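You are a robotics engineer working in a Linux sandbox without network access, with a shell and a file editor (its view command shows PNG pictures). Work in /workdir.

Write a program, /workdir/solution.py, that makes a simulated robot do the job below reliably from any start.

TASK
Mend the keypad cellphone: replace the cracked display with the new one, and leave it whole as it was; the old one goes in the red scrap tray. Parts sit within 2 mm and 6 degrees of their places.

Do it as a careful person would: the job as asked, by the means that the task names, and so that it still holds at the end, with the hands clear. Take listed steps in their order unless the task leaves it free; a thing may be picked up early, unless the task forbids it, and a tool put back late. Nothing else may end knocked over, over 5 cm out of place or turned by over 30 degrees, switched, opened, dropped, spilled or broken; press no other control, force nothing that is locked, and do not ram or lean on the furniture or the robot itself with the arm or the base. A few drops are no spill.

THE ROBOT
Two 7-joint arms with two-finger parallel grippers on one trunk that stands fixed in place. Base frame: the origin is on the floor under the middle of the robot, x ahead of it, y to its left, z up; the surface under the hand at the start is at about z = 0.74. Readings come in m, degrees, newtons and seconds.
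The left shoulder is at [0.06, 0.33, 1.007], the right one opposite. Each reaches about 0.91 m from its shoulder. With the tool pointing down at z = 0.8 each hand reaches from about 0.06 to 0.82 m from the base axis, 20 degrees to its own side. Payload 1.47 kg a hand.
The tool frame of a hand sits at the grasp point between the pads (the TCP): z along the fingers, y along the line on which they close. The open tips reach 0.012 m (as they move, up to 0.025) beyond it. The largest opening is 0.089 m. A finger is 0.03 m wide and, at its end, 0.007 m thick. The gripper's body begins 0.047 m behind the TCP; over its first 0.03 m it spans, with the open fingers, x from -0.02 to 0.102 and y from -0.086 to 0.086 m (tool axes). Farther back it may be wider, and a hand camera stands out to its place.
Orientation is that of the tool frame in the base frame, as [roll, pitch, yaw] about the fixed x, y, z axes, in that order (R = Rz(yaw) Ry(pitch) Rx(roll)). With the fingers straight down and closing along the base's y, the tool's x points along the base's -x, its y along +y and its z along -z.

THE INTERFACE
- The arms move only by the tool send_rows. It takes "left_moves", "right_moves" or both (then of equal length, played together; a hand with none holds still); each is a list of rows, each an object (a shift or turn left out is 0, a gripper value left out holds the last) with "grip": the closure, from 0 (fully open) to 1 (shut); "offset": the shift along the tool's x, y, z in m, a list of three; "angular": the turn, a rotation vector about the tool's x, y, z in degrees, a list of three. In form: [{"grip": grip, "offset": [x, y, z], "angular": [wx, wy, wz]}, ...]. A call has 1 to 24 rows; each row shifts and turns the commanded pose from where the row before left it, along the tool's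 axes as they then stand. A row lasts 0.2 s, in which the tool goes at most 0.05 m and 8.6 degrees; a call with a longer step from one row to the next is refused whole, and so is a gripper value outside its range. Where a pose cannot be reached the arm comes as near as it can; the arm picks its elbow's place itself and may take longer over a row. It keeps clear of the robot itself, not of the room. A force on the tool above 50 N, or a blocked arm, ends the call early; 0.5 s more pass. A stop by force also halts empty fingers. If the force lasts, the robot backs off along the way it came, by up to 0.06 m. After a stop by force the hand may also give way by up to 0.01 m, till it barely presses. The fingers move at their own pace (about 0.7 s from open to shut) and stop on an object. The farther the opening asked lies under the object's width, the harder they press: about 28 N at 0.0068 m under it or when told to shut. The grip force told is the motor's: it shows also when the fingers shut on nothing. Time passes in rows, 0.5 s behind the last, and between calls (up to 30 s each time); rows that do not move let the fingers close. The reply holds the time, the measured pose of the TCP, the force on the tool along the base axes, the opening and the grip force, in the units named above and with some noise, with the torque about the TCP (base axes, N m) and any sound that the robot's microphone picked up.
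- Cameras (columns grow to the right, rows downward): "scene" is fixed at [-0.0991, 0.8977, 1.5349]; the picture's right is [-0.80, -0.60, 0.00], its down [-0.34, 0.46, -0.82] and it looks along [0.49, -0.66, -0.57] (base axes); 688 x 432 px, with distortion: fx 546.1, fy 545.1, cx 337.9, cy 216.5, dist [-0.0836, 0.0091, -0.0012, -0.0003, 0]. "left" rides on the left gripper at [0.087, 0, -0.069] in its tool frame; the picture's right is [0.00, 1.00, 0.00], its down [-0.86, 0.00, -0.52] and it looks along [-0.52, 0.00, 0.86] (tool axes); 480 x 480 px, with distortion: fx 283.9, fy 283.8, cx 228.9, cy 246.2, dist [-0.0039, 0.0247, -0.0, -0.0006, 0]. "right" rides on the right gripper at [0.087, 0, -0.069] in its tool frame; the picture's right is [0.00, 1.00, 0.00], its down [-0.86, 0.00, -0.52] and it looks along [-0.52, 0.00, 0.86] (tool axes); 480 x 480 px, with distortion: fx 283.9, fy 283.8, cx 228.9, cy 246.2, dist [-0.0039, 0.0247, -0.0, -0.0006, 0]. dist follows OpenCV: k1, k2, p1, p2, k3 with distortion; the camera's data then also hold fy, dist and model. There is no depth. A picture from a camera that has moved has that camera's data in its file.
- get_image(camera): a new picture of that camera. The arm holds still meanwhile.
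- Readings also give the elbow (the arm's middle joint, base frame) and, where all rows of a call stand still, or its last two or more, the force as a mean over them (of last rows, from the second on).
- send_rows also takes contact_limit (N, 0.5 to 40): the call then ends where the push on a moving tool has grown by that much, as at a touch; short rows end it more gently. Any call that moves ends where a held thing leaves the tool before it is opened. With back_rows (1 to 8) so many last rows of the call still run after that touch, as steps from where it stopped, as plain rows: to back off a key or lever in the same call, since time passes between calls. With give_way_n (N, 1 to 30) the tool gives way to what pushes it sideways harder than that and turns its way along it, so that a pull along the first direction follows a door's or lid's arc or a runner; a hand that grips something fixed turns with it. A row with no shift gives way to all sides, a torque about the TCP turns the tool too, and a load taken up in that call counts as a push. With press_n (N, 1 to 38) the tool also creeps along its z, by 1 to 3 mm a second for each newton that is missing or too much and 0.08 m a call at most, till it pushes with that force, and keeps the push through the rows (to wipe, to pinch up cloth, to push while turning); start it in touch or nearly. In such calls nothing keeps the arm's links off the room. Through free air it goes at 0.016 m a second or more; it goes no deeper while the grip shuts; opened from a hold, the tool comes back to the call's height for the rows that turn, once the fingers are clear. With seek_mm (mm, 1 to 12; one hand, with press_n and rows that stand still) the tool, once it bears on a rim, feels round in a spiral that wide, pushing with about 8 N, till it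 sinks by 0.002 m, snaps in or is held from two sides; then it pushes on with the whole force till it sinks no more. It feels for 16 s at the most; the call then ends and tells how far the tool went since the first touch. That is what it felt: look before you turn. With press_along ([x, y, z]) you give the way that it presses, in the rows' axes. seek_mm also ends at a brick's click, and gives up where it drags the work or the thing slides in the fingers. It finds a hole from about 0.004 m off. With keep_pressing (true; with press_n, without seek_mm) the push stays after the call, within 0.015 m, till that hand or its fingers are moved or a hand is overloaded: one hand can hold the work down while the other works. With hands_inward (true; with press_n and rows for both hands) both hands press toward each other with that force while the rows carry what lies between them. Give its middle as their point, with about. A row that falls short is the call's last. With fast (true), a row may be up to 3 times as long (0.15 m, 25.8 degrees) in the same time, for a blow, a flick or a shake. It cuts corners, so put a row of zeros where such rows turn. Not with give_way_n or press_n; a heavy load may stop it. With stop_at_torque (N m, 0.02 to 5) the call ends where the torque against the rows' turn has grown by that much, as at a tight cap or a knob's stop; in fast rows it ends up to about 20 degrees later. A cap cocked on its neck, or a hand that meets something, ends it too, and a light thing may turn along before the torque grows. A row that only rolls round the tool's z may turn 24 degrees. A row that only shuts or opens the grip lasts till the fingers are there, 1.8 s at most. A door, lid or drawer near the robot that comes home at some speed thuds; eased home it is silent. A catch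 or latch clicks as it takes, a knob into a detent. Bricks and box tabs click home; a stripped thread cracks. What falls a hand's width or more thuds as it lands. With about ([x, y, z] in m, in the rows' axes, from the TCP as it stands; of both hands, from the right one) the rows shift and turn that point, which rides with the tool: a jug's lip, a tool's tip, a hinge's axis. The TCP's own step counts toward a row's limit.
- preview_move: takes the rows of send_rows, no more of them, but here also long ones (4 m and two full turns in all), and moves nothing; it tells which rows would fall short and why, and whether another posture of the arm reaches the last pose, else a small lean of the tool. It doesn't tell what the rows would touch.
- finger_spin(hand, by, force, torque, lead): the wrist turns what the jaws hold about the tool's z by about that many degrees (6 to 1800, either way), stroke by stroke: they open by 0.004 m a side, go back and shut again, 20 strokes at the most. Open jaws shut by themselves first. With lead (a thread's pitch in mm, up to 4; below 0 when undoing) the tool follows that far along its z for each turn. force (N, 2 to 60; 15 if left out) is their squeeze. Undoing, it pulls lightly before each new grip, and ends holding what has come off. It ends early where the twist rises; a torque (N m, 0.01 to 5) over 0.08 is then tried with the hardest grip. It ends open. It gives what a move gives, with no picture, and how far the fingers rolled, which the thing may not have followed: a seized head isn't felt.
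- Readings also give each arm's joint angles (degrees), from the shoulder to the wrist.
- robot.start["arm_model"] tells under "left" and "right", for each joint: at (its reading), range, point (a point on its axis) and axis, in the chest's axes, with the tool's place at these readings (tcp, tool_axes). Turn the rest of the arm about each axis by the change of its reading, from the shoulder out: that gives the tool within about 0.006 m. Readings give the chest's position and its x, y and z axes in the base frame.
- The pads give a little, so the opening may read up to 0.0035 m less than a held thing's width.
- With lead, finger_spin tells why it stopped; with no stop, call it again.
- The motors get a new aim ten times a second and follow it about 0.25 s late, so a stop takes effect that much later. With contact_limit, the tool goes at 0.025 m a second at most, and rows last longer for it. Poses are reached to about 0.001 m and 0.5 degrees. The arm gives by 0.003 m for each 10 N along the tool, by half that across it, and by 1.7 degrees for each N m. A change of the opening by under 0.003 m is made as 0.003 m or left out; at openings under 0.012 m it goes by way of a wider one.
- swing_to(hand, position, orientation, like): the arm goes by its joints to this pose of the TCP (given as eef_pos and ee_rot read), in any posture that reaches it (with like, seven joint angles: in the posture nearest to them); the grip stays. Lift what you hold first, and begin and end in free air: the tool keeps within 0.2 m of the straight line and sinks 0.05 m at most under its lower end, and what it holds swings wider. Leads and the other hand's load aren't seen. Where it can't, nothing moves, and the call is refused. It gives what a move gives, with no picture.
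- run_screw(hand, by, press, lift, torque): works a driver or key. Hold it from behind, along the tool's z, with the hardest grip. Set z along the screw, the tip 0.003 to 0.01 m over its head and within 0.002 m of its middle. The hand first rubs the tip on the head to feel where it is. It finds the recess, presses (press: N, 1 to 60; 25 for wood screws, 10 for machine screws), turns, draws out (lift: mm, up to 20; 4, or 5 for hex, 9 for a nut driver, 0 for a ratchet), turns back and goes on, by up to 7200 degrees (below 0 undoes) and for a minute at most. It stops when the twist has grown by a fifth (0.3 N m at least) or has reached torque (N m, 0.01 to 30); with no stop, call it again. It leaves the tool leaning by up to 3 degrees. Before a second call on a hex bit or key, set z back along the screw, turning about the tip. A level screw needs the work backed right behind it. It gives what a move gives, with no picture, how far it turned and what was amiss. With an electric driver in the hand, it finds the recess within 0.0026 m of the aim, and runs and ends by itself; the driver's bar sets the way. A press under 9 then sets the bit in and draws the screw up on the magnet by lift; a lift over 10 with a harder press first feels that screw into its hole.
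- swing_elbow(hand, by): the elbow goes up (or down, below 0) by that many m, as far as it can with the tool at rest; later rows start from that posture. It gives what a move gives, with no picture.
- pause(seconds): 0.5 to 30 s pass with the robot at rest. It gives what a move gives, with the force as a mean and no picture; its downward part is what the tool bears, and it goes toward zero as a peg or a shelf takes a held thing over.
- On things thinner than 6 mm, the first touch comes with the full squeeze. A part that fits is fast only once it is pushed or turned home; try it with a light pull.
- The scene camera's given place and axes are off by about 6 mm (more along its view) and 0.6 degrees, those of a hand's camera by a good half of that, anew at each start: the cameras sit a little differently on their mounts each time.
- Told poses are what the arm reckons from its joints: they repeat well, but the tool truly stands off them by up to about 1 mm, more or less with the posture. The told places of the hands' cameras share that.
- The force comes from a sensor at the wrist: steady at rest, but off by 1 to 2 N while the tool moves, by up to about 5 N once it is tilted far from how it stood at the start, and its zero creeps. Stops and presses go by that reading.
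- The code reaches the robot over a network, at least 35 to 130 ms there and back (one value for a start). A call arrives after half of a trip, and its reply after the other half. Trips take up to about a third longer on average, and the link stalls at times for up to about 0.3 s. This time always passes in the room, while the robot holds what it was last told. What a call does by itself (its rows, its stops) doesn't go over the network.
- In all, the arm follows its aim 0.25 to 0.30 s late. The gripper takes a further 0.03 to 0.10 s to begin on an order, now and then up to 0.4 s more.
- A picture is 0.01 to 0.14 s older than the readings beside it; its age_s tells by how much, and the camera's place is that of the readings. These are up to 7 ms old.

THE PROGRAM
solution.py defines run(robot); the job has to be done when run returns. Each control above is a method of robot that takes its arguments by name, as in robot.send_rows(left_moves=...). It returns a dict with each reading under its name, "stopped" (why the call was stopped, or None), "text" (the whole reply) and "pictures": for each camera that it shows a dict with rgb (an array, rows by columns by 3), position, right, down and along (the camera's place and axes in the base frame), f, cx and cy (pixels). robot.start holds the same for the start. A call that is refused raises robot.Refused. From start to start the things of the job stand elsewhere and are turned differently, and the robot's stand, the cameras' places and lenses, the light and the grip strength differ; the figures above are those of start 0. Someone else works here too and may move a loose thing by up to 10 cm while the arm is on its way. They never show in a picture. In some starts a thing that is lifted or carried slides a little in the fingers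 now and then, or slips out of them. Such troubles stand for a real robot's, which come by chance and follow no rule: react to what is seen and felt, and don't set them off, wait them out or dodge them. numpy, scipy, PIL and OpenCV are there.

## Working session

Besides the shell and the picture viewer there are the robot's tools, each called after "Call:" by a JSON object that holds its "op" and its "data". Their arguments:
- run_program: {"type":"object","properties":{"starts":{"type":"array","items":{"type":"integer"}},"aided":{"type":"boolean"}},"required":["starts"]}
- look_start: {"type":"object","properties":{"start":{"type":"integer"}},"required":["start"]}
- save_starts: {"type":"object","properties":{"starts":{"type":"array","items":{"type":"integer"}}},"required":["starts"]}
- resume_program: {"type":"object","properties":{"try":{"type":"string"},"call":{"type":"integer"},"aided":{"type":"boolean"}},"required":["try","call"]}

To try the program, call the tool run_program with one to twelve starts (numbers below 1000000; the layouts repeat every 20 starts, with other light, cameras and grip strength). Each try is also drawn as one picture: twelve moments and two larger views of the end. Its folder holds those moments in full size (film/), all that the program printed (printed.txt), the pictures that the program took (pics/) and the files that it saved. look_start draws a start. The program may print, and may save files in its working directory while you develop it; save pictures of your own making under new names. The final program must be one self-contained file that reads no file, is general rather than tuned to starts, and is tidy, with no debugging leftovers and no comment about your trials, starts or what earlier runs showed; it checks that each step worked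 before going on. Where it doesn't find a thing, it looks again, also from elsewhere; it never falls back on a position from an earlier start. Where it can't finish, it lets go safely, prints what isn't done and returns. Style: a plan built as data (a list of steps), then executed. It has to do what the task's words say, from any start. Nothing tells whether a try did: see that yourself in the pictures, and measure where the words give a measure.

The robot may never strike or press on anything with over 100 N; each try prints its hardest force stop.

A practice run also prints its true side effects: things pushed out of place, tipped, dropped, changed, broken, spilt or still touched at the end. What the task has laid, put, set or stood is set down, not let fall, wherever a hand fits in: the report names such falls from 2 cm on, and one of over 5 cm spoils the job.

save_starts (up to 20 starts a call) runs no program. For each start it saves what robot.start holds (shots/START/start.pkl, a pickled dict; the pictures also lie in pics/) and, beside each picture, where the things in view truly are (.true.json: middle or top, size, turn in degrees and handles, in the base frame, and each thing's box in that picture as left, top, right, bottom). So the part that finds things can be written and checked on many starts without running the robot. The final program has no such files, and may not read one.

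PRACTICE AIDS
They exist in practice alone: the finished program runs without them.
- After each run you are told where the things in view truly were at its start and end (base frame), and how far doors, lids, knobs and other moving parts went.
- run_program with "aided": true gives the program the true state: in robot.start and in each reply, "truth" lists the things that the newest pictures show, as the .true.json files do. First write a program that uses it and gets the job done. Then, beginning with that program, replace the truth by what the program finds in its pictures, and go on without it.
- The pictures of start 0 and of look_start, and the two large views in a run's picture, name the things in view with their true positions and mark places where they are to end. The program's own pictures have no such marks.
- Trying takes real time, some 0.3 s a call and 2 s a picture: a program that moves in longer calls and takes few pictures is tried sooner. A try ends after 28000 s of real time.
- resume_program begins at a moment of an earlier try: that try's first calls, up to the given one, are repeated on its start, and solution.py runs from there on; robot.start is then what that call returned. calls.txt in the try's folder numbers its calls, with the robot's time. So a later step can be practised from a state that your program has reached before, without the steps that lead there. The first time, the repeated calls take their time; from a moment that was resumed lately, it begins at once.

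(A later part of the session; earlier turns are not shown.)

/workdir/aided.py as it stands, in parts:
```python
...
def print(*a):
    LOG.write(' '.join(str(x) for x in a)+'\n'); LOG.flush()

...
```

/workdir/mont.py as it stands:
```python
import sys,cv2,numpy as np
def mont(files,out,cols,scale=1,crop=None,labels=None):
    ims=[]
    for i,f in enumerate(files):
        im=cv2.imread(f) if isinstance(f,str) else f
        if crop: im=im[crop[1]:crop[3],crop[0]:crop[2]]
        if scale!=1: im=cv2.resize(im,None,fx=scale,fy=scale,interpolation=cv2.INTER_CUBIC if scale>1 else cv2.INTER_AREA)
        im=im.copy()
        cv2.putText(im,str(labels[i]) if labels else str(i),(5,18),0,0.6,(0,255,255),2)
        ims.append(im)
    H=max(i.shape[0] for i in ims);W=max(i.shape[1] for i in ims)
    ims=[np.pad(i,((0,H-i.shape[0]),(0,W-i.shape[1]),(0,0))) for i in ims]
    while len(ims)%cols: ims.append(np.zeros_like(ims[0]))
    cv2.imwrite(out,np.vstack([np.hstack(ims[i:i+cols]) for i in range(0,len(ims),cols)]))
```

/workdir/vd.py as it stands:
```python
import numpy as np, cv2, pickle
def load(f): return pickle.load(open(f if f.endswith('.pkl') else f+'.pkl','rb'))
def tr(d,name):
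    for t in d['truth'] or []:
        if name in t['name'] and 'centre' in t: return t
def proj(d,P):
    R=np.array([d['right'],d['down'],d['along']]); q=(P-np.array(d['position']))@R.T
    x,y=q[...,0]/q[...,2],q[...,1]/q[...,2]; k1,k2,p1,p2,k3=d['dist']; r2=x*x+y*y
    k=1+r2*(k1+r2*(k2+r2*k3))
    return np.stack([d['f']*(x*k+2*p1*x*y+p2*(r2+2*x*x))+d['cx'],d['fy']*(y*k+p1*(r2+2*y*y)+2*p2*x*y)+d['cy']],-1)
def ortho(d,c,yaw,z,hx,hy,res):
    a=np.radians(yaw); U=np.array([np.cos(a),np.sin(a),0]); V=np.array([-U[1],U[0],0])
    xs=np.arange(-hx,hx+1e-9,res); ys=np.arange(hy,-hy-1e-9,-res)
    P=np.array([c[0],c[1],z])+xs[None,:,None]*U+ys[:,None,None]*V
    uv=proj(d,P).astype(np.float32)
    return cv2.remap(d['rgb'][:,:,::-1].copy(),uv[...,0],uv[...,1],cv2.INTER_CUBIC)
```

View /workdir/my/m.png

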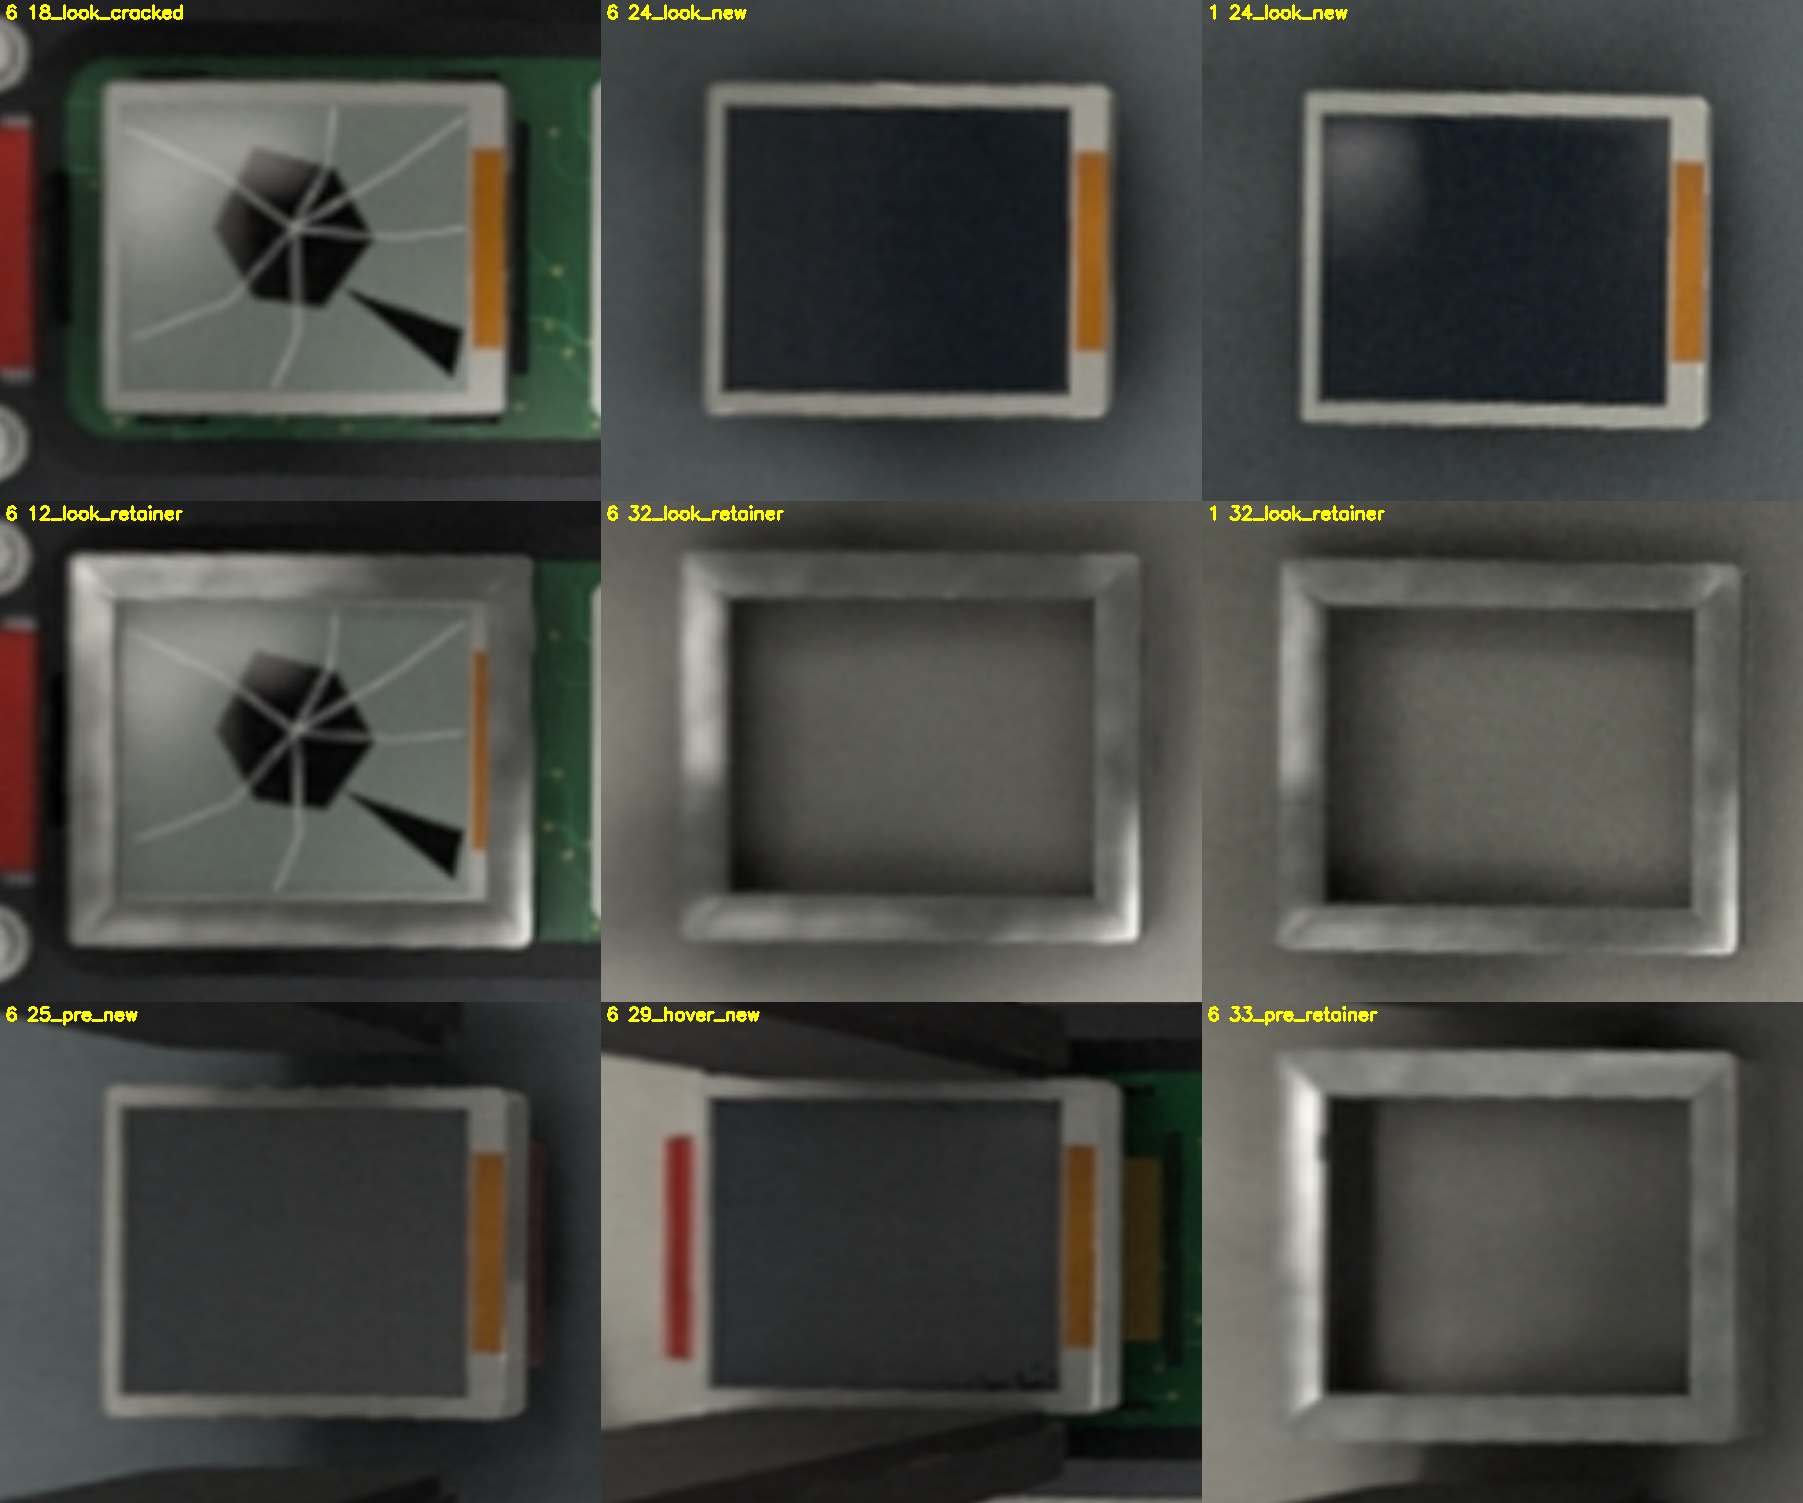

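```bash
cd /workdir && cat > vis.py <<'EOF'
from dataclasses import dataclass

import cv2
import numpy as np
from scipy.ndimage import gaussian_filter1d
from scipy.optimize import least_squares
from scipy.spatial.transform import Rotation

MM = 0.001
DEG = np.pi / 180
UP = np.array([0.0, 0.0, 1.0])


# ---------------------------------------------------------------- geometry

def turn(vector):
    return cv2.Rodrigues(np.asarray(vector, float))[0]


def turn_vector(rotation):
    return Rotation.from_matrix(rotation).as_rotvec()


def frame(rotation, position):
    pose = np.eye(4)
    pose[:3, :3], pose[:3, 3] = rotation, position
    return pose


def level(x, y, z, yaw=0.0):
    return frame(turn(UP * yaw), [x, y, z])


def nudge(six):
    return frame(turn(six[3:]), six[:3])


def apply(pose, points):
    return points @ pose[:3, :3].T + pose[:3, 3]


def heading(pose):
    return np.arctan2(pose[1, 0], pose[0, 0])


def wrap(angle, period=2 * np.pi):
    return (angle + period / 2) % period - period / 2


# ---------------------------------------------------------------- the parts

BRIGHT = np.array([1.0, 1.0, 1.0]) / 3
WARM = np.array([0.5, 0.5, 0.0])
BLUE = np.array([-1.0, 0.0, 1.0])
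ANY = np.zeros(3)
EDGE = np.dtype([("at", float, 3), ("out", float, 3), ("colour", float, 3), ("outline", bool)])


def box(x, y, length, width, colour, outline=False, corner=1.5, gap=2.0):
    """Points on the edges of a rectangle on a part's top face (mm); colour is inside minus outside."""
    points = []
    for nx, ny in ((1, 0), (-1, 0), (0, 1), (0, -1)):
        span = max((width if nx else length) / 2 - corner, 0.5)
        for t in np.linspace(-span, span, int(2 * span / gap) + 2):
            at = np.array([x + nx * length / 2 - ny * t, y + ny * width / 2 + nx * t, 0]) * MM
            points.append((at, (nx, ny, 0), colour, outline))
    return np.array(points, EDGE)


@dataclass(eq=False)
class Part:
    """A part's frame lies in the middle of its top face, x toward the phone's keypad end."""
    name: str
    length: float
    width: float
    height: float
    features: list
    period: float = 2 * np.pi

    def __post_init__(self):
        self.edges = np.concatenate(self.features)
        self.group = np.concatenate([np.full(len(f), i) for i, f in enumerate(self.features)])


KEYS = np.concatenate([box(5.63 + 9.27 * i, 12.5 * j, 7.93, 11.45, WARM, corner=2.2, gap=4)
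                       for i in range(5) for j in (-1, 0, 1) if i or not j])
TAB = box(18.4, 0, 3.0, 19.8, -BLUE, corner=1.0, gap=1.5)
FRAME = box(0, 0, 40, 33, BRIGHT, outline=True)
GLASS = box(-0.85, 0, 34.5, 28.5, -BRIGHT)
COVER = Part("cover", 0.112, 0.047, 0.007, [KEYS, box(0, 0, 112, 47, BLUE, True, 10, 4)])
RETAINER = Part("retainer", 0.046, 0.039, 0.0048,
                [box(0, 0, 46, 39, ANY, True, 2.5), box(0, 0, 37, 30, ANY)], np.pi)
OLD = Part("cracked display", 0.040, 0.033, 0.004, [TAB, FRAME])
NEW = Part("new display", 0.040, 0.033, 0.004, [TAB, np.concatenate([FRAME, GLASS])])


# ---------------------------------------------------------------- seeing

class View:
    """A picture and its camera; mount is the correction to the camera's told place."""

    def __init__(self, picture, mount=np.zeros(6)):
        self.rgb = np.asarray(picture["rgb"], np.float32)
        axes = np.column_stack([picture[k] for k in ("right", "down", "along")])
        self.told = frame(Rotation.from_matrix(axes).as_matrix(), picture["position"])
        self.focal = np.array([picture["f"], picture.get("fy", picture["f"])])
        self.centre = np.array([picture["cx"], picture["cy"]])
        self.distortion = np.asarray(picture.get("dist", np.zeros(5)), float)
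        self.remount(mount)

    def remount(self, mount):
        self.pose = self.told @ nudge(mount)
        self.inverse = np.linalg.inv(self.pose)

    def project(self, points):
        q = apply(self.inverse, points)
        x, y = (np.clip(q[..., i] / np.maximum(q[..., 2], MM), -1.5, 1.5) for i in (0, 1))
        k1, k2, p1, p2, k3 = self.distortion
        r2 = x * x + y * y
        k = 1 + r2 * (k1 + r2 * (k2 + r2 * k3))
        return self.centre + self.focal * np.stack(
            [x * k + 2 * p1 * x * y + p2 * (r2 + 2 * x * x),
             y * k + p1 * (r2 + 2 * y * y) + 2 * p2 * x * y], -1)

    def shows(self, pixels):
        return ((pixels > 2) & (pixels < np.array(self.rgb.shape[1::-1]) - 3)).all(-1)

    def sample(self, pixels):
        p = pixels.astype(np.float32)
        return cv2.remap(self.rgb, p[..., 0], p[..., 1], cv2.INTER_CUBIC,
                         borderMode=cv2.BORDER_REPLICATE)

    def rectify(self, plane, half_x, half_y, step=MM):
        """The picture laid on a plane (columns along its x, rows along its y), and where it is valid."""
        x, y = np.meshgrid(*(np.arange(-round(h / step), round(h / step) + 1) * step
                             for h in (half_x, half_y)))
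        pixels = self.project(apply(plane, np.stack([x, y, 0 * x], -1)))
        return self.sample(pixels), self.shows(pixels)


class Sighting:
    """The edges that a view shows near those of a part at a supposed pose."""

    def __init__(self, view, part, pose, reach):
        self.view, self.edges = view, part.edges
        at, out = apply(pose, self.edges["at"]), self.edges["out"] @ pose[:3, :3].T
        pixel = view.project(at)
        along = view.project(at + 1e-4 * np.cross(pose[:3, 2], out)) - pixel
        along /= np.linalg.norm(along, axis=1, keepdims=True) + 1e-12
        across = along[:, ::-1] * [1, -1]
        across *= np.sign(np.sum(across * (view.project(at + 1e-4 * out) - pixel), 1))[:, None]
        steps = np.arange(-reach - 1.5, reach + 1.51, 0.25)
        line = pixel[:, None] + steps[None, :, None] * across[:, None]
        colour = sum(view.sample(line + k * along[:, None]) for k in (-1.2, 0, 1.2)) / 3
        slope = -4 * gaussian_filter1d(colour, 2.0, axis=1, order=1)
        response = np.where(self.edges["colour"].any(1)[:, None],
                            np.einsum("isc,ic->is", slope, self.edges["colour"]),
                            np.linalg.norm(slope, axis=2) / np.sqrt(3))
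        left, middle, right = response[:, :-2], response[:, 1:-1], response[:, 2:]
        steps = steps[1:-1]
        merit = ((middle >= left) & (middle > right) & (abs(steps) <= reach)) * np.sqrt(
            np.maximum(middle, 0)) * np.exp(-0.5 * (steps / reach) ** 2)
        best = np.arange(len(at)), merit.argmax(1)
        a, b, c = left[best], middle[best], right[best]
        shift = steps[best[1]] + 0.125 * np.clip((a - c) / np.minimum(a - 2 * b + c, -1e-6), -1, 1)
        # Where the camera sees a part's side, the outline in the picture is not that of its top.
        to_camera = view.pose[:3, 3] - at
        facing = np.sum(out * to_camera, 1) / np.linalg.norm(to_camera, axis=1)
        self.expected = ~(self.edges["outline"] & (facing > 0.05))
        self.strength = b * (merit[best] > 0) * view.shows(pixel) * self.expected
        self.weight = np.clip(self.strength / 8, 0, 1)
        self.found, self.across = pixel + shift[:, None] * across, across

    def misfit(self, pose):
        return np.sum((self.view.project(apply(pose, self.edges["at"])) - self.found) * self.across, 1)


def fit(views, part, guess, spread, reaches=(5, 3, 2, 1.2)):
    """Fit a part to the views; spread says how far each of the guess's six freedoms may be off.

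    Returns the pose and the share of edges that match, for the part's worst matched feature.
    """
    free = np.flatnonzero(spread)
    prior = 1 / np.asarray(spread, float)[free] ** 2
    change = np.zeros(6)
    for reach in reaches:
        sightings = [Sighting(v, part, guess @ nudge(change), reach) for v in views]

        def misfit(six):
            return np.concatenate([s.misfit(guess @ nudge(six)) for s in sightings])

        for _ in range(3):
            error = misfit(change)
            slope = np.stack([(misfit(change + 1e-5 * np.eye(6)[k]) - error) / 1e-5 for k in free], 1)
            weight = np.concatenate([s.weight for s in sightings]) ** 2 / (1 + (3 * error / reach) ** 2)
            change[free] -= np.linalg.solve(slope.T @ (weight[:, None] * slope) + np.diag(prior),
                                            slope.T @ (weight * error) + prior * change[free])
    pose = guess @ nudge(change)
    matched = np.array([(abs(s.misfit(pose)) < 0.8) & (s.strength > 2.5) for s in sightings])
    expected = np.array([s.expected for s in sightings])
    return pose, min(matched[:, part.group == g].sum() / max(expected[:, part.group == g].sum(), 1)
                     for g in range(len(part.features)))


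def rough_matches(view, part, centre, radius, yaws, count):
    """Level poses, at the centre's height, where the picture has edges like the part's."""
    margin = int(np.hypot(part.length, part.width) / 2 / MM) + 2
    size = 2 * int(radius / MM) + 1
    half = (size // 2 + margin) * MM
    image, valid = view.rectify(level(*centre), half, half)
    image = cv2.GaussianBlur(image, (0, 0), 0.7)
    dx, dy = (cv2.Sobel(image, cv2.CV_32F, *d, scale=1 / 8) * valid[..., None] for d in ((1, 0), (0, 1)))
    edges = part.edges[::2]
    colours, kind = np.unique(edges["colour"], axis=0, return_inverse=True)
    fields = []
    for colour in colours:
        gx, gy = (g @ np.float32(colour if colour.any() else BRIGHT) for g in (dx, dy))
        norm = np.hypot(gx, gy) + 1e-6
        fields.append((gx / norm, gy / norm, np.minimum(norm / 4, 1), colour.any()))
    weights = 1 / np.bincount(part.group[::2])[part.group[::2]] / len(part.features)
    best, best_yaw = np.zeros((size, size), np.float32), np.zeros((size, size))
    for yaw in yaws:
        rotation, responses, score = turn(UP * yaw), {}, np.zeros_like(best)
        for edge, k, weight in zip(edges, kind.ravel(), weights):
            key = (k, *edge["out"])
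            if key not in responses:
                gx, gy, strength, signed = fields[k]
                out = np.float32(rotation @ edge["out"])
                match = -(gx * out[0] + gy * out[1])
                responses[key] = strength * np.clip(5 * (match if signed else abs(match)) - 4, 0, 1)
            x, y = np.round(rotation[:2] @ edge["at"] / MM).astype(int) + margin
            score += np.float32(weight) * responses[key][y:y + size, x:x + size]
        best_yaw[score > best] = yaw
        best = np.maximum(best, score)
    poses = []
    for _ in range(count):
        _, score, _, (x, y) = cv2.minMaxLoc(best)
        if score > 0.3:
            poses.append(level(centre[0] + (x - size // 2) * MM, centre[1] + (y - size // 2) * MM,
                               centre[2], best_yaw[y, x]))
        cv2.circle(best, (x, y), 6, 0, -1)
    return poses


def crack_share(view, pose):
    """How much of a display's glass shows fine, sharp detail."""
    image, _ = view.rectify(pose @ level(-0.00085, 0, 0), 0.014, 0.011, 0.5 * MM)
    grey = np.log(np.maximum(image.mean(2), 0) + 30)
    detail = cv2.GaussianBlur(grey, (0, 0), 1.2) - cv2.GaussianBlur(grey, (0, 0), 3.0)
    return np.mean(abs(detail) > 0.025)


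def calibrate(views, part, poses, top):
    """The camera's mount and the part's pose that agree best with views from several sides."""
    sightings = [Sighting(v, part, p, 1.2) for v, p in zip(views, poses)]

    def misfit(u):
        for view in views:
            view.remount(u[:6])
        return np.concatenate([u[:3] / 0.003, u[3:6] / 0.006] + [
            s.misfit(level(u[6], u[7], top, u[8])) * s.weight for s in sightings])

    first = [0] * 6 + [*poses[0][:2, 3], heading(poses[0])]
    u = least_squares(misfit, first, x_scale=MM, loss="soft_l1", f_scale=0.5).x
    return u[:6], level(u[6], u[7], top, u[8]), np.median(abs(misfit(u)))
EOF
cat > t3.py <<'EOF'
from vd import *; from vis import *; import glob,time,sys
np.set_printoptions(precision=2,suppress=True,linewidth=200)
M=pickle.load(open('my/mounts.pkl','rb'))
P={'cover':COVER,'retainer':RETAINER,'cracked':OLD,'new':NEW}
for name,part in P.items():
  print('==',name)
  for f in sorted(glob.glob(f'runs/014_start?/*_{name}.pkl'),key=lambda f:(f.split('/')[-1],f)):
    tag=f.split('/')[-1][:-4]
    if not any(k in tag for k in ('look','pre','hover','done','put')): continue
    s=int(f.split('/')[1][-1]); d=load(f); t=tr(d,name)
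    if not t or t['tilt']>3: continue
    v=View(d,M[s]); T0=level(*t['centre'][:2],t['foot_top_z'][1],t['yaw']*DEG)
    T,q=fit([v],part,T0,[.005,.005,.002,0,0,.1])
    if s==1: print('\n',tag,end=' ')
    print('|%d'%s,(T[:3,3]-T0[:3,3])*1000,'q%.2f'%q,'c%.2f'%crack_share(v,T) if part in (OLD,NEW) else '',end='')
  print()
EOF
python3 t3.py
```

```text
== cover

 06_look_cover |1 [-0.3  -0.41  0.22] q1.00 |2 [-0.7  -0.81 -0.02] q1.00 |3 [ 1.11  0.66 -0.18] q1.00 |4 [ 0.6   0.43 -0.09] q1.00 |5 [-0.23  0.56 -0.16] q0.98 |6 [ 0.37 -0.18 -0.17] q1.00 
 07_pre_cover |1 [-0.01  0.45  0.19] q1.00 |2 [-0.18 -0.99  0.08] q1.00 |3 [0.88 1.01 0.15] q1.00 |4 [ 0.7   0.92 -0.09] q1.00 |5 [-0.1   0.93  0.18] q1.00 |6 [ 0.18 -0.06  0.02] q0.98 
 11_put_cover |1 [ 0.23 -0.37 -0.15] q1.00 |2 [-0.89 -0.56 -0.13] q1.00 |3 [ 1.85  0.25 -0.  ] q1.00 |4 [ 0.52 -0.23 -0.62] q1.00 |5 [ 0.44  1.26 -0.68] q1.00 |6 [-0.11  0.12 -0.75] q1.00 
 40_look_cover |1 [-0.23 -0.91 -0.25] q1.00 |2 [-1.58 -0.38 -0.11] q1.00 |3 [ 1.31  0.12 -0.32] q1.00 |4 [ 0.49 -0.51 -0.41] q1.00 |5 [ 0.23  0.78 -0.32] q1.00 |6 [-0.01 -0.43 -0.58] q1.00 
 41_pre_cover |1 [-0.09 -0.44  0.23] q1.00 |2 [-1.22 -0.18 -0.02] q1.00 |3 [ 1.02  0.47 -0.23] q1.00 |4 [ 0.74  0.01 -0.39] q1.00 |5 [ 0.28  1.28 -0.15] q1.00 |6 [ 0.1  -0.23 -0.59] q1.00 
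 45_hover_cover |1 [ 0.43 -0.2   0.12] q0.86 |2 [-0.61 -0.23 -0.06] q0.86 |3 [ 0.02 -0.79 -0.12] q0.00 |4 [ 0.95  0.75 -0.33] q0.84 |5 [-0.4   0.14 -0.79] q0.81 |6 [ 0.11 -0.43  0.16] q0.97 
 47_done_cover |1 [-0.23 -0.34  0.22] q1.00 |2 [-0.63 -1.19  0.05] q1.00 |3 [ 0.01 -0.47 -0.05] q0.00 |4 [0.84 0.45 0.  ] q1.00 |6 [ 0.19 -0.25 -0.08] q1.00 
== retainer

 12_look_retainer |1 [-0.17 -0.02  0.59] q0.99 |2 [-1.38 -0.52  0.61] q0.91 |3 [1.13 0.69 0.47] q0.94 |4 [0.66 0.43 0.46] q0.97 |5 [-0.3   0.45  0.72] q0.94 |6 [ 0.09 -0.31  0.53] q0.99 
 13_pre_retainer |1 [ 0.03 -0.3   0.54] q0.94 |2 [-1.23 -0.78  0.59] q0.97 |3 [0.95 0.44 0.57] q0.97 |4 [0.7  0.3  0.42] q0.82 |5 [-0.24  0.48  0.29] q0.88 |6 [ 0.26 -0.59  0.33] q0.85 
 17_put_retainer |1 [ 0.68 -0.03  0.83] q0.97 |2 [-0.82 -0.41  0.91] q0.99 |3 [1.33 1.33 0.23] q0.94 |4 [0.39 0.83 0.35] q0.97 |5 [-0.29  0.35  0.88] q0.95 |6 [ 0.68 -0.7   0.35] q0.87 
 32_look_retainer |1 [-0.56 -0.64  0.76] q0.97 |2 [-1.04 -0.32  0.41] q0.98 |3 [1.45 0.57 0.77] q0.94 |4 [0.27 0.48 0.47] q0.89 |5 [-0.76  0.56  0.6 ] q0.94 |6 [ 0.48 -0.67  0.17] q0.95 
 33_pre_retainer |1 [ 0.4  -0.18  1.06] q0.97 |2 [-0.91 -0.55  1.05] q0.89 |3 [1.32 0.8  1.13] q0.78 |4 [ 1.05 -0.37  0.73] q0.97 |5 [-0.25  0.73  0.82] q0.71 |6 [ 0.63 -0.38  0.78] q0.70 
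 37_hover_retainer |1 [ 0.22 -0.34  0.82] q0.95 |2 [-0.11 -0.87  0.35] q0.98 |3 [ 0.68  1.2  -0.19] q0.96 |4 [ 0.79 -0.3   0.03] q0.15 |5 [-0.57  1.73 -1.01] q0.71 |6 [ 0.25  0.35 -0.41] q0.71 
 39_done_retainer |1 [0.21 0.39 0.97] q0.94 |3 [ 1.27  1.   -0.09] q0.99 |4 [ 1.67 -0.05 -0.28] q0.16 |6 [ 0.18 -0.22  0.27] q0.82 
== cracked

 18_look_cracked |1 [-0.26 -0.17  0.86] q1.00 c0.58|2 [-1.33 -0.86  0.87] q1.00 c0.61|3 [1.14 0.53 0.71] q1.00 c0.58|4 [0.93 0.61 0.44] q1.00 c0.59|5 [-0.3   0.42  0.59] q1.00 c0.58|6 [ 0.24 -0.57  0.48] q1.00 c0.56
 19_pre_cracked |1 [-0.12 -0.31  0.78] q1.00 c0.50|2 [-1.36 -0.89  0.46] q1.00 c0.57|3 [0.87 0.83 0.65] q1.00 c0.54|4 [0.68 0.38 0.4 ] q1.00 c0.53|5 [-0.03  0.56  0.36] q1.00 c0.50|6 [ 0.4  -0.54  0.45] q1.00 c0.54
 23_put_cracked |1 [ 2.34 -0.6   1.79] q0.57 c0.54|2 [-1.22 -2.42  1.72] q0.60 c0.63|3 [1.02 1.04 0.93] q0.16 c0.00|4 [ 0.71 -2.3   1.03] q0.57 c0.61|5 [ 1.02 -3.57  1.22] q0.54 c0.52|6 [ 0.45 -1.39  1.  ] q1.00 c0.42
== new

 24_look_new |1 [-0.92 -0.31  0.68] q1.00 c0.07|2 [-1.34 -0.29  0.75] q1.00 c0.00|3 [0.65 0.39 1.42] q1.00 c0.23|4 [0.75 0.11 0.91] q1.00 c0.03|5 [-0.29  0.54  0.8 ] q1.00 c0.02|6 [ 0.22 -0.61  0.46] q1.00 c0.00
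 25_pre_new |1 [-0.64 -1.01  1.06] q1.00 c0.00|2 [-1.38 -0.67  0.94] q0.97 c0.00|3 [0.28 0.87 1.45] q1.00 c0.00|4 [0.73 0.14 0.73] q1.00 c0.00|5 [-0.52  0.56  0.74] q1.00 c0.00|6 [ 0.17 -0.4   0.18] q0.99 c0.00
 29_hover_new |1 [ 0.8   0.05 -0.02] q0.00 c0.37|2 [-1.07 -0.58  1.56] q0.83 c0.01|3 [1.1  1.24 0.41] q0.00 c0.46|4 [0.54 0.05 0.57] q0.83 c0.00|5 [0.24 0.4  0.88] q0.72 c0.00|6 [ 0.76 -0.38  1.22] q0.77 c0.00
 31_done_new |1 [-0.07  1.42  1.09] q0.00 c0.65|2 [-1.48 -0.79  1.7 ] q1.00 c0.14|3 [1.77 1.35 0.35] q0.00 c0.39|4 [ 0.61 -0.21  0.56] q1.00 c0.02|5 [ 0.44 -0.31  0.96] q0.97 c0.24|6 [ 0.25 -0.01  0.8 ] q1.00 c0.17
```

```bash
cd /workdir && cat > arm.py <<'EOF'


# ---------------------------------------------------------------- the arm

FULL_OPENING = 0.0888
FINGER_HALF_WIDTH = 0.015
FINGERS_DOWN = frame(np.diag([1.0, -1.0, -1.0]), np.zeros(3))


def finger_length(opening):
    """How far the fingertips reach beyond the TCP."""
    return np.interp(opening, [0, 0.0181, 0.0329, 0.0389, 0.0466, 0.0581, 0.0707, 0.0888],
                     [0.0248, 0.0254, 0.0248, 0.0243, 0.0234, 0.0214, 0.0186, 0.0124])


def shifted(pose, by):
    return frame(pose[:3, :3], pose[:3, 3] + by)


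def at_height(pose, z):
    return shifted(pose, UP * (z - pose[2, 3]))


class Arm:
    def __init__(self, robot, hand):
        self.robot, self.hand = robot, hand
        self.take(robot.start)
        self.aim = self.pose
        self.camera_in_tool = np.linalg.inv(self.pose) @ View(robot.start["pictures"][hand]).told
        self.mount = np.zeros(6)

    def take(self, reply):
        rotation = Rotation.from_euler("xyz", reply[self.hand + "_ee_rot"], degrees=True)
        self.pose = frame(rotation.as_matrix(), reply[self.hand + "_eef_pos"])
        self.force = np.array(reply[self.hand + "_contact_force"], float)
        self.opening = reply[self.hand + "_grip_width"]
        self.stopped = reply.get("stopped")
        self.heard = "heard:" in reply.get("text", "")
        self.text = reply.get("text", "")

    def send(self, rows, **options):
        self.take(self.robot.send_rows(**{self.hand + "_moves": rows}, **options))

    def move(self, goal, step=0.03, rest=0, **options):
        """Go straight to a pose; False where the robot stopped on the way."""
        start = self.aim
        shift, spin = goal[:3, 3] - start[:3, 3], turn_vector(start[:3, :3].T @ goal[:3, :3])
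        n = int(np.ceil(max(1, np.linalg.norm(shift) / step, np.linalg.norm(spin) / (7 * DEG))))
        rows = [{"offset": (shift @ start[:3, :3] @ turn(spin * i / n) / n).tolist(),
                 "angular": (spin / n / DEG).tolist()} for i in range(n)]
        rows += [{"offset": [0, 0, 0]}] * rest
        for i in range(0, len(rows), 24):
            self.send(rows[i:i + 24], **options)
            if self.stopped:
                self.aim = self.pose
                if "contact_limit" in options and "left the tool" not in self.text:
                    done = (self.pose[:3, 3] - start[:3, 3]) @ shift / (shift @ shift)
                    self.aim = shifted(start, done * shift)
                return False
        self.aim = goal
        return True

    def settle(self, goal, tolerance=0.4 * MM, step=0.01):
        self.move(goal, step)
        for _ in range(8):
            shift = goal[:3, 3] - self.pose[:3, 3]
            spin = turn_vector(self.pose[:3, :3].T @ goal[:3, :3])
            if max(abs(shift).max(), 0.03 * abs(spin).max()) < tolerance:
                break
            if self.move(frame(self.aim[:3, :3] @ turn(0.6 * spin), self.aim[:3, 3] + 0.6 * shift)):
                self.aim = goal

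    def jaws(self, opening):
        self.send([{"grip": float(np.clip(1 - opening / FULL_OPENING, 0, 1))}])

    def feel_down(self, distance, force=2.0):
        return not self.move(shifted(self.aim, -UP * distance), MM, contact_limit=force)

    def look(self):
        view = View(self.robot.get_image(camera=self.hand)["pictures"][self.hand], self.mount)
        self.pose = view.told @ np.linalg.inv(self.camera_in_tool)
        return view
EOF
cat > dev.py <<'EOF'

import pickle
np.set_printoptions(precision=2,suppress=True,linewidth=200)
LOG=open('log.txt','w')
def log(*a):
    LOG.write(' '.join(str(x) for x in a)+'\n'); LOG.flush()
def rel(A,B):
    D=np.linalg.inv(A)@B; return np.concatenate([D[:3,3]*1000,turn_vector(D[:3,:3])/DEG])
EOF
cat > exp.py <<'EOF'
def run(robot):
    a=Arm(robot,'left'); a.mount=np.array(MOUNT)
    t=[t for t in robot.get_image(camera='left')['truth'] if 'cracked' in t['name']][0]
    S=level(*t['centre'][:2],0.7777,t['yaw']*DEG); S0=S
    def top(T):
        a.move(at_height(a.aim,0.83)); a.move(S0@level(-0.07,0,0.06)@FINGERS_DOWN,rest=2); v=a.look()
        return fit([v],OLD,T,[.005,.005,.002,.05,.05,.1])+(v,)
    a.jaws(0.041)
    S,q,v=top(S); S,q=fit([v],OLD,level(*S[:2,3],0.7777,heading(S)),[.005,.005,0,0,0,.1]); log('seat',S[:3,3]*1000,heading(S)/DEG,q)
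    a.move(S@level(0,0,0.035)@FINGERS_DOWN); a.settle(S@level(0,0,0.027)@FINGERS_DOWN); v2=a.look()
    S2,q=fit([v,v2],OLD,S,[.005,.005,.005,0,0,.1]); log('two view',rel(S,S2),q); S=S2
    a.feel_down(0.012); floor=a.pose[2,3]-finger_length(a.opening); log('floor',floor,a.opening,a.force)
    a.move(shifted(a.aim,UP*0.01))
    T=S
    for pitch in (10,20,15,-12):
        th=pitch*DEG; corner=-np.sign(pitch)*0.008
        def G(z,w): return level(corner,0,z)@frame(turn([0,-th,0]),[0,0,0])@level(np.sign(pitch)*0.015,0,finger_length(w))@FINGERS_DOWN
        zt=floor-S[2,3]; Tl=level(*T[:2,3],S[2,3],heading(T))
        a.move(Tl@G(zt+0.012,0.041)); a.settle(Tl@G(zt+0.004,0.041))
        a.feel_down(0.012); zc=(a.pose@np.linalg.inv(G(0,a.opening)))[2,3]; log('pitch',pitch,'corner touch',(zc-floor)*1000,a.force,a.opening)
        g=Tl@G(zc-S[2,3]+0.0005,0.033); a.settle(g,0.0003); a.jaws(0.025); log('  w',a.opening,a.force)
        a.move(shifted(a.aim,UP*0.012),0.002,rest=2); v=a.look(); H=np.linalg.inv(g)@Tl
        Th,q=fit([v],OLD,a.pose@H,[.003,.001,.003,.02,.1,.02]); log('  held',rel(a.pose@H,Th),q,a.opening,a.stopped)
        cv2.imwrite(f'held{pitch}.png',v.rgb[:,:,::-1])
        a.settle(shifted(g,UP*0.003),0.0002); a.feel_down(0.008); log('  put',rel(S,a.pose@H),a.force)
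        a.jaws(0.041); a.move(shifted(a.aim,UP*0.012),0.004)
        T,q,v=top(S); log('  after',rel(S,T),q)
EOF
cat > mk.sh <<'EOF'
#!/bin/bash
# mk.sh START : build an experiment
cat vis.py arm.py dev.py > solution.py
python3 -c "import pickle;print('MOUNT=',pickle.load(open('my/mounts.pkl','rb'))[$1].tolist())" >> solution.py
cat exp.py >> solution.py
EOF
chmod +x mk.sh; ./mk.sh 1; sed -n 56,60p runs/014_start1/calls.txt | cut -c1-200
```

```text
56 60.1 s send_rows
57 62.1 s send_rows
58 62.1 s get_image
59 63.8 s send_rows
60 65.5 s send_rows
```

Call:
{"op": "resume_program", "data": {"try": "014_start1", "call": 58, "aided": true}}

```text
start 1: the program ran to its end; ended at 187 s after 125 calls; force stops 0; side effects: none; picture: runs/016_start1/film.png
truly, at the start (base frame, m): new display middle [0.489, 0.165, 0.755], turned -90.0 degrees; steel display retainer middle [0.558, -0.007, 0.775], turned -90.0 degrees; blue keypad cover middle [0.558, -0.033, 0.777], turned -90.0 degrees; cracked display middle [0.558, -0.007, 0.775], turned -90.0 degrees; red scrap tray top [0.563, -0.201, 0.744], turned -90.0 degrees; teal spray cap middle [0.428, 0.282, 0.758], turned 90.0 degrees; red scrap tray middle [0.563, -0.201, 0.752], turned -90.0 degrees; small parts board middle [0.561, 0.165, 0.746], turned -90.0 degrees; screen spray bottle middle [0.573, 0.28, 0.797], turned -90.0 degrees; black spray nozzle middle [0.493, 0.285, 0.748], turned 90.0 degrees; keypad cellphone leaflet middle [0.82, -0.012, 0.873], turned -100.0 degrees
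truly, at the end (base frame, m): new display middle [0.489, 0.165, 0.755], turned -90.0 degrees; steel display retainer middle [0.478, -0.036, 0.742], turned -90.0 degrees; blue keypad cover middle [0.397, -0.052, 0.744], turned -90.0 degrees; cracked display middle [0.558, -0.007, 0.775], turned -90.0 degrees; red scrap tray top [0.563, -0.201, 0.744], turned -90.0 degrees; small parts board middle [0.561, 0.165, 0.746], turned -90.0 degrees; screen spray bottle middle [0.573, 0.28, 0.797], turned -90.0 degrees; black spray nozzle middle [0.493, 0.285, 0.748], turned 90.0 degrees; keypad cellphone leaflet middle [0.82, -0.012, 0.873], turned -100.0 degrees; teal spray cap middle [0.428, 0.282, 0.758], turned 90.0 degrees; red scrap tray middle [0.563, -0.201, 0.752], turned -90.0 degrees
[ WARN:0@45.059] global loadsave.cpp:1063 imwrite_ Unsupported depth image for selected encoder is fallbacked to CV_8U.
```

```bash
cd /workdir && cat $(ls -d runs/* | tail -1)/log.txt
```

```text
seat [557.14  -6.93 777.7 ] -90.57845287641945 1.0
two view [ 0.01  0.01 -0.19  0.    0.    0.  ] 0.6946564885496184
floor 0.7732083333333333 0.0354 [ 0.6 -0.2  2. ]
pitch 10 corner touch -0.08592262975226639 [ 0.2 -0.1  0.8] 0.0411
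  w 0.0326 [2.4 1.  0.1]
  held [-0.79 -0.07 -1.38  0.31  0.76 -0.07] 0.6666666666666666 0.0326 None
  put [-0.33  0.54 -0.05 -0.1  -0.2  -0.14] [0.6 0.1 0.4]
  after [ 0.05 -0.37  0.21  0.08  0.08 -0.06] 1.0
pitch 20 corner touch -0.2568046514495048 [0.1 0.4 0.5] 0.0408
  w 0.0326 [ 2.7 -0.3  1. ]
  held [-0.09 -0.   -0.25  0.2  -0.75  0.15] 0.7543859649122807 0.0326 None
  put [-0.6   0.69  0.52 -0.09  0.1   0.14] [ 1.2 -0.6 -0.2]
  after [ 0.01 -0.11  0.53 -0.44 -0.05 -0.01] 1.0
pitch 15 corner touch -0.14806731896921388 [ 0.  -0.1  0.6] 0.0408
  w 0.0326 [1.4 0.1 0.5]
  held [-1.23  0.08 -0.72  0.3   0.86  0.02] 0.7192982456140351 0.0326 None
  put [ 0.88  0.76 -0.09  0.    0.   -0.12] [ 0.3 -0.1  0.5]
  after [ 0.61 -0.21  0.46 -0.07  0.08 -0.03] 1.0
pitch -12 corner touch 0.2213829905326481 [ 0.2 -0.2  0.6] 0.0408
  w 0.0326 [2.5 0.8 0.1]
  held [-0.26 -0.1   0.51  0.15  1.67 -0.43] 0.5087719298245614 0.0326 None
  put [ 0.07  0.49  0.2  -0.1   0.   -0.1 ] [ 0.9 -0.5  0.9]
  after [ 0.   -0.29  0.41 -0.32 -0.11 -0.04] 1.0
```

```bash
cd /workdir && python3 -c "
from mont import mont
mont([f'runs/016_start1/held{p}.png' for p in (10,15,20,-12)],'my/m.png',4,2,crop=(110,160,350,420),labels=[10,15,20,-12])"
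```

```text
(no output)
```

View /workdir/my/m.png

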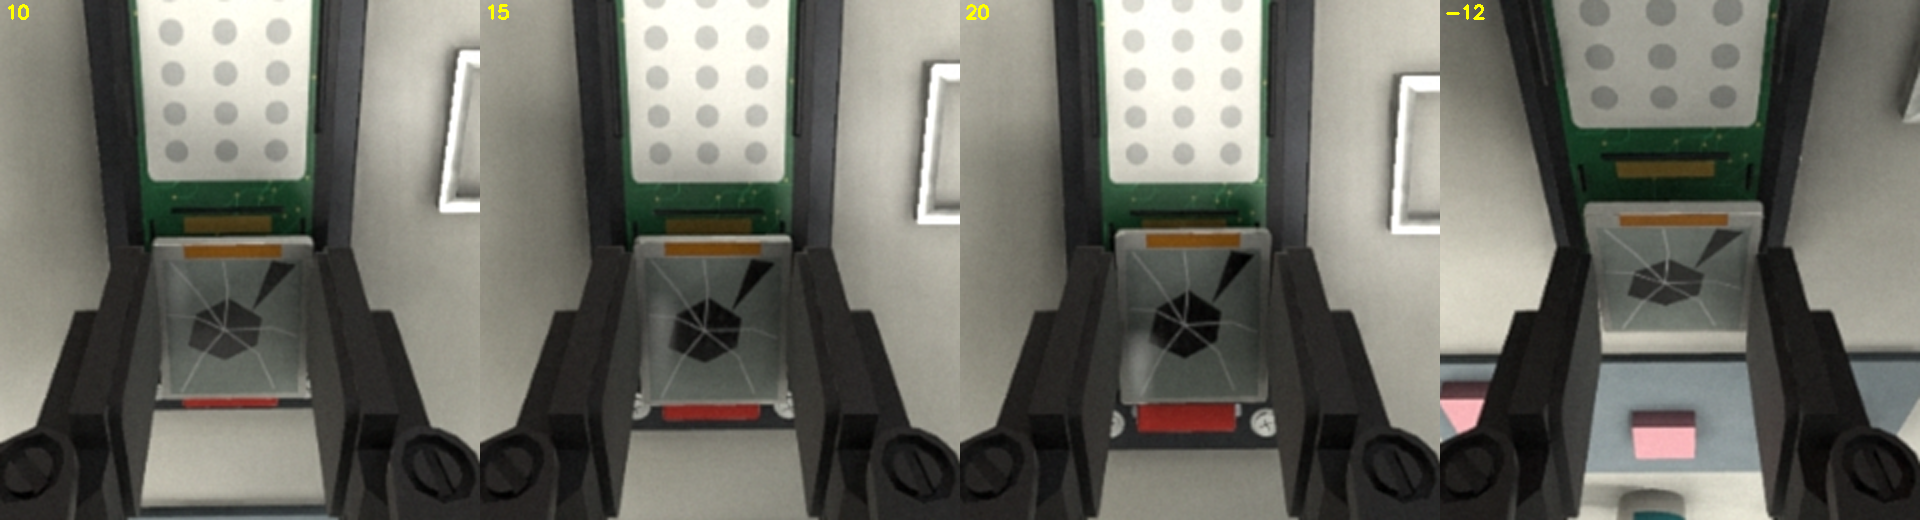

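```bash
cd /workdir && cat > exp.py <<'EOF'
def run(robot):
    a=Arm(robot,'left'); a.mount=np.array(MOUNT)
    t=[t for t in robot.get_image(camera='left')['truth'] if 'cracked' in t['name']][0]
    S=level(*t['centre'][:2],0.7777,t['yaw']*DEG); S0=S
    def top(T):
        a.move(at_height(a.aim,0.83)); a.move(S0@level(-0.07,0,0.06)@FINGERS_DOWN,rest=2); v=a.look()
        return fit([v],OLD,T,[.005,.005,.002,.1,.1,.1],(8,5,3,2,1.2))+(v,)
    a.jaws(0.042)
    S,q,v=top(S); S,q=fit([v],OLD,level(*S[:2,3],0.7777,heading(S)),[.005,.005,0,0,0,.1]); log('seat',S[:3,3]*1000,heading(S)/DEG,q)
    floor=0.7731
    T=S; th=14*DEG
    def G(z,w): return level(-0.008,0,z)@frame(turn([0,-th,0]),[0,0,0])@level(0.015,0,finger_length(w))@FINGERS_DOWN
    for n,(dx,dy,da) in enumerate([(0,0,0),(1,0,0),(-1,0,0),(0,1,0),(0,-1,0),(0,0,3),(1.7,0,0),(-1.7,0,0),(0,1.7,0),(0,-1.7,0),(0,0,6),(2.5,0,0),(0,2.5,0)]):
        zt=floor-S[2,3]; Tl=level(*T[:2,3],S[2,3],heading(T))
        a.move(Tl@G(zt+0.012,0.041)); 
        g=Tl@G(zt+0.0006,0.033); a.settle(g,0.0003); g=a.pose; a.jaws(0.025)
        H=np.linalg.inv(g)@level(*T[:2,3],T[2,3],heading(T))
        a.move(shifted(a.aim,UP*0.008),0.002,rest=2)
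        g=S@level(dx*MM,dy*MM,0,da*DEG)@np.linalg.inv(H)
        a.settle(shifted(g,UP*0.0025),0.0002); log(n,(dx,dy,da),'w',a.opening,'hover',rel(S,a.pose@H)); a.feel_down(0.008); log('  touch',rel(S,a.pose@H),a.force)
        a.move(shifted(a.aim,-UP*0.002),0.001); log('  press',rel(S,a.pose@H),a.force)
        a.move(shifted(a.aim,UP*0.001),0.001)
        a.jaws(0.042); a.move(shifted(a.aim,UP*0.012),0.004)
        T,q,v=top(S); log('  after',rel(S,T),q)
        cv2.imwrite(f'after{n}.png',np.clip(v.rectify(S,.03,.025,.0002)[0],0,255).astype(np.uint8)[::-1,:,::-1])
EOF
./mk.sh 1
```

```text
(no output)
```

Call:
{"op": "resume_program", "data": {"try": "014_start1", "call": 58, "aided": true}}

```text
start 1: the program ran to its end; ended at 383 s after 316 calls; force stops 0; side effects: none; picture: runs/017_start1/film.png
truly, at the start (base frame, m): new display middle [0.489, 0.165, 0.755], turned -90.0 degrees; steel display retainer middle [0.558, -0.007, 0.775], turned -90.0 degrees; blue keypad cover middle [0.558, -0.033, 0.777], turned -90.0 degrees; cracked display middle [0.558, -0.007, 0.775], turned -90.0 degrees; red scrap tray top [0.563, -0.201, 0.744], turned -90.0 degrees; teal spray cap middle [0.428, 0.282, 0.758], turned 90.0 degrees; red scrap tray middle [0.563, -0.201, 0.752], turned -90.0 degrees; small parts board middle [0.561, 0.165, 0.746], turned -90.0 degrees; screen spray bottle middle [0.573, 0.28, 0.797], turned -90.0 degrees; black spray nozzle middle [0.493, 0.285, 0.748], turned 90.0 degrees; keypad cellphone leaflet middle [0.82, -0.012, 0.873], turned -100.0 degrees
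truly, at the end (base frame, m): new display middle [0.489, 0.165, 0.755], turned -90.0 degrees; steel display retainer middle [0.478, -0.036, 0.742], turned -90.0 degrees; blue keypad cover middle [0.397, -0.052, 0.744], turned -90.0 degrees; cracked display middle [0.558, -0.007, 0.775], turned -90.0 degrees; red scrap tray top [0.563, -0.201, 0.744], turned -90.0 degrees; small parts board middle [0.561, 0.165, 0.746], turned -90.0 degrees; screen spray bottle middle [0.573, 0.28, 0.797], turned -90.0 degrees; black spray nozzle middle [0.493, 0.285, 0.748], turned 90.0 degrees; keypad cellphone leaflet middle [0.82, -0.012, 0.873], turned -100.0 degrees; teal spray cap middle [0.428, 0.282, 0.758], turned 90.0 degrees; red scrap tray middle [0.563, -0.201, 0.752], turned -90.0 degrees
```

```bash
cd /workdir && cat $(ls -d runs/* | tail -1)/log.txt
```

```text
seat [557.2  -7.1 777.7] -90.62259000304766 1.0
0 (0, 0, 0) w 0.0326 hover [-0.1  0.1  2.7  0.   0.  -0. ]
  touch [ 0.09  0.6   0.9   0.    0.   -0.  ] [0.9 0.1 0.8]
  press [ 0.09  0.74  0.8   0.1   0.   -0.08] [2.1 0.2 2.6]
  after [ 0.05 -0.16  0.36  0.48 -0.16  0.02] 1.0
1 (1, 0, 0) w 0.0326 hover [ 1.45  0.06  3.26 -0.    0.    0.12]
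  touch [ 1.24  0.16  1.16 -0.    0.    0.12] [0.3 0.4 0. ]
  press [ 0.74  0.75  0.16 -0.    0.    0.12] [0.  0.8 2.7]
  after [ 0.43 -0.    0.32  0.29 -0.07  0.1 ] 1.0
2 (-1, 0, 0) w 0.0326 hover [-0.67 -0.12  2.52  0.   -0.    0.1 ]
  touch [-0.18  0.09  0.82  0.   -0.    0.1 ] [ 0.4 -0.7 -0.1]
  press [-0.14  0.23  0.72  0.1  -0.1   0.03] [ 0.5 -3.3  1.7]
  after [-0.31 -0.41  0.27 -0.12 -0.32  0.02] 1.0
3 (0, 1, 0) w 0.0326 hover [0.48 0.53 2.67 0.1  0.   0.05]
  touch [-0.03  0.73  0.37  0.1   0.    0.05] [ 0.  -0.1  0.1]
  press [-0.03  0.83  0.27  0.1   0.    0.05] [0.1 0.  2.1]
  after [ 0.27 -0.21  0.32  0.41  0.06  0.03] 1.0
4 (0, -1, 0) w 0.0326 hover [ 0.37 -0.63  2.92  0.19  0.    0.08]
  touch [ 0.17 -0.37  2.02  0.1   0.    0.05] [ 0.3 -0.4  0.5]
  press [ 0.17 -0.33  2.12  0.19  0.    0.08] [ 0.2 -1.2  2.8]
  after [-0.42 -2.25  0.73 -2.08  0.21 -0.5 ] 1.0
5 (0, 0, 3) w 0.0333 hover [ 0.33 -0.04  2.93  0.28  0.31  2.57]
  touch [0.03 0.32 0.53 0.19 0.3  2.55] [-0.2 -0.3  0.4]
  press [0.07 0.46 0.43 0.29 0.21 2.57] [-1.7  0.8  3.7]
  after [ 0.5  -0.29  1.11 -1.47 -0.04  3.12] 1.0
6 (1.7, 0, 0) w 0.0333 hover [ 1.69 -0.06  2.51  0.    0.    0.32]
  touch [1.79 0.24 2.11 0.   0.   0.32] [-0.2 -0.2 -0.2]
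  press [ 1.92  0.68  1.7   0.1  -0.1   0.34] [ 0.  -0.5  1.3]
  after [ 1.63 -0.22  0.81  0.   -1.47 -0.04] 1.0
7 (-1.7, 0, 0) w 0.0326 hover [-2.47 -0.62  2.21  0.1  -0.   -0.02]
  touch [-1.58  0.59  2.01  0.1  -0.   -0.02] [-0.3 -0.2  0.5]
  press [-2.27 -0.22  2.31  0.1  -0.    0.08] [-0.6 -0.1  3.3]
  after [-0.86 -0.78  2.72  8.74  3.5   0.86] 0.5333333333333333
8 (0, 1.7, 0) w 0.0337 hover [ 0.19  1.14  2.52 -0.    0.1   0.02]
  touch [-0.21  1.14  2.52 -0.    0.1   0.02] [-1.  -0.6  1.4]
  press [-0.21  1.24  2.62 -0.    0.1  -0.08] [-5.   1.   5.1]
  after [0.23 0.07 0.   0.05 0.06 0.48] 1.0
9 (0, -1.7, 0) w 0.0326 hover [ 0.09 -1.73  2.6  -0.   -0.1  -0.02]
  touch [ 0.59 -1.22  1.6  -0.   -0.1  -0.02] [-0.2  0.   0.4]
  press [ 0.39 -1.53  1.6  -0.   -0.1  -0.02] [-0.8  0.4  3.7]
  after [-0.06 -2.43  0.8  -1.88  0.05 -0.08] 1.0
10 (0, 0, 6) w 0.0333 hover [ 0.14 -0.81  2.4   0.19  0.21  5.76]
  touch [-0.37  0.19  1.9   0.19  0.21  5.76] [ 0.2 -0.8  0.2]
  press [-0.27  0.23  1.9   0.28  0.21  5.79] [-1.6  0.4  3.7]
  after [-0.29 -0.99  1.09 -0.45  1.78  4.22] 1.0
11 (2.5, 0, 0) w 0.0333 hover [ 2.47  0.33  3.69  0.1   0.   -0.07]
  touch [ 2.47  0.39  2.29 -0.    0.    0.01] [ 0.  -0.4  0.5]
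  press [ 2.11  0.36  2.19  0.19 -0.1  -0.04] [-0.7 -0.2  3.4]
  after [ 1.77 -0.1   0.82 -0.01 -1.88  0.3 ] 1.0
12 (0, 2.5, 0) w 0.0326 hover [-0.16  2.02  2.82  0.1  -0.   -0.17]
  touch [-0.1   1.82  1.62  0.1   0.1  -0.17] [-0.4 -0.4  0. ]
  press [ 0.    1.86  1.62  0.19  0.1  -0.15] [-1.8  0.1  3.5]
  after [0.27 0.29 0.27 0.22 0.22 0.07] 1.0
```

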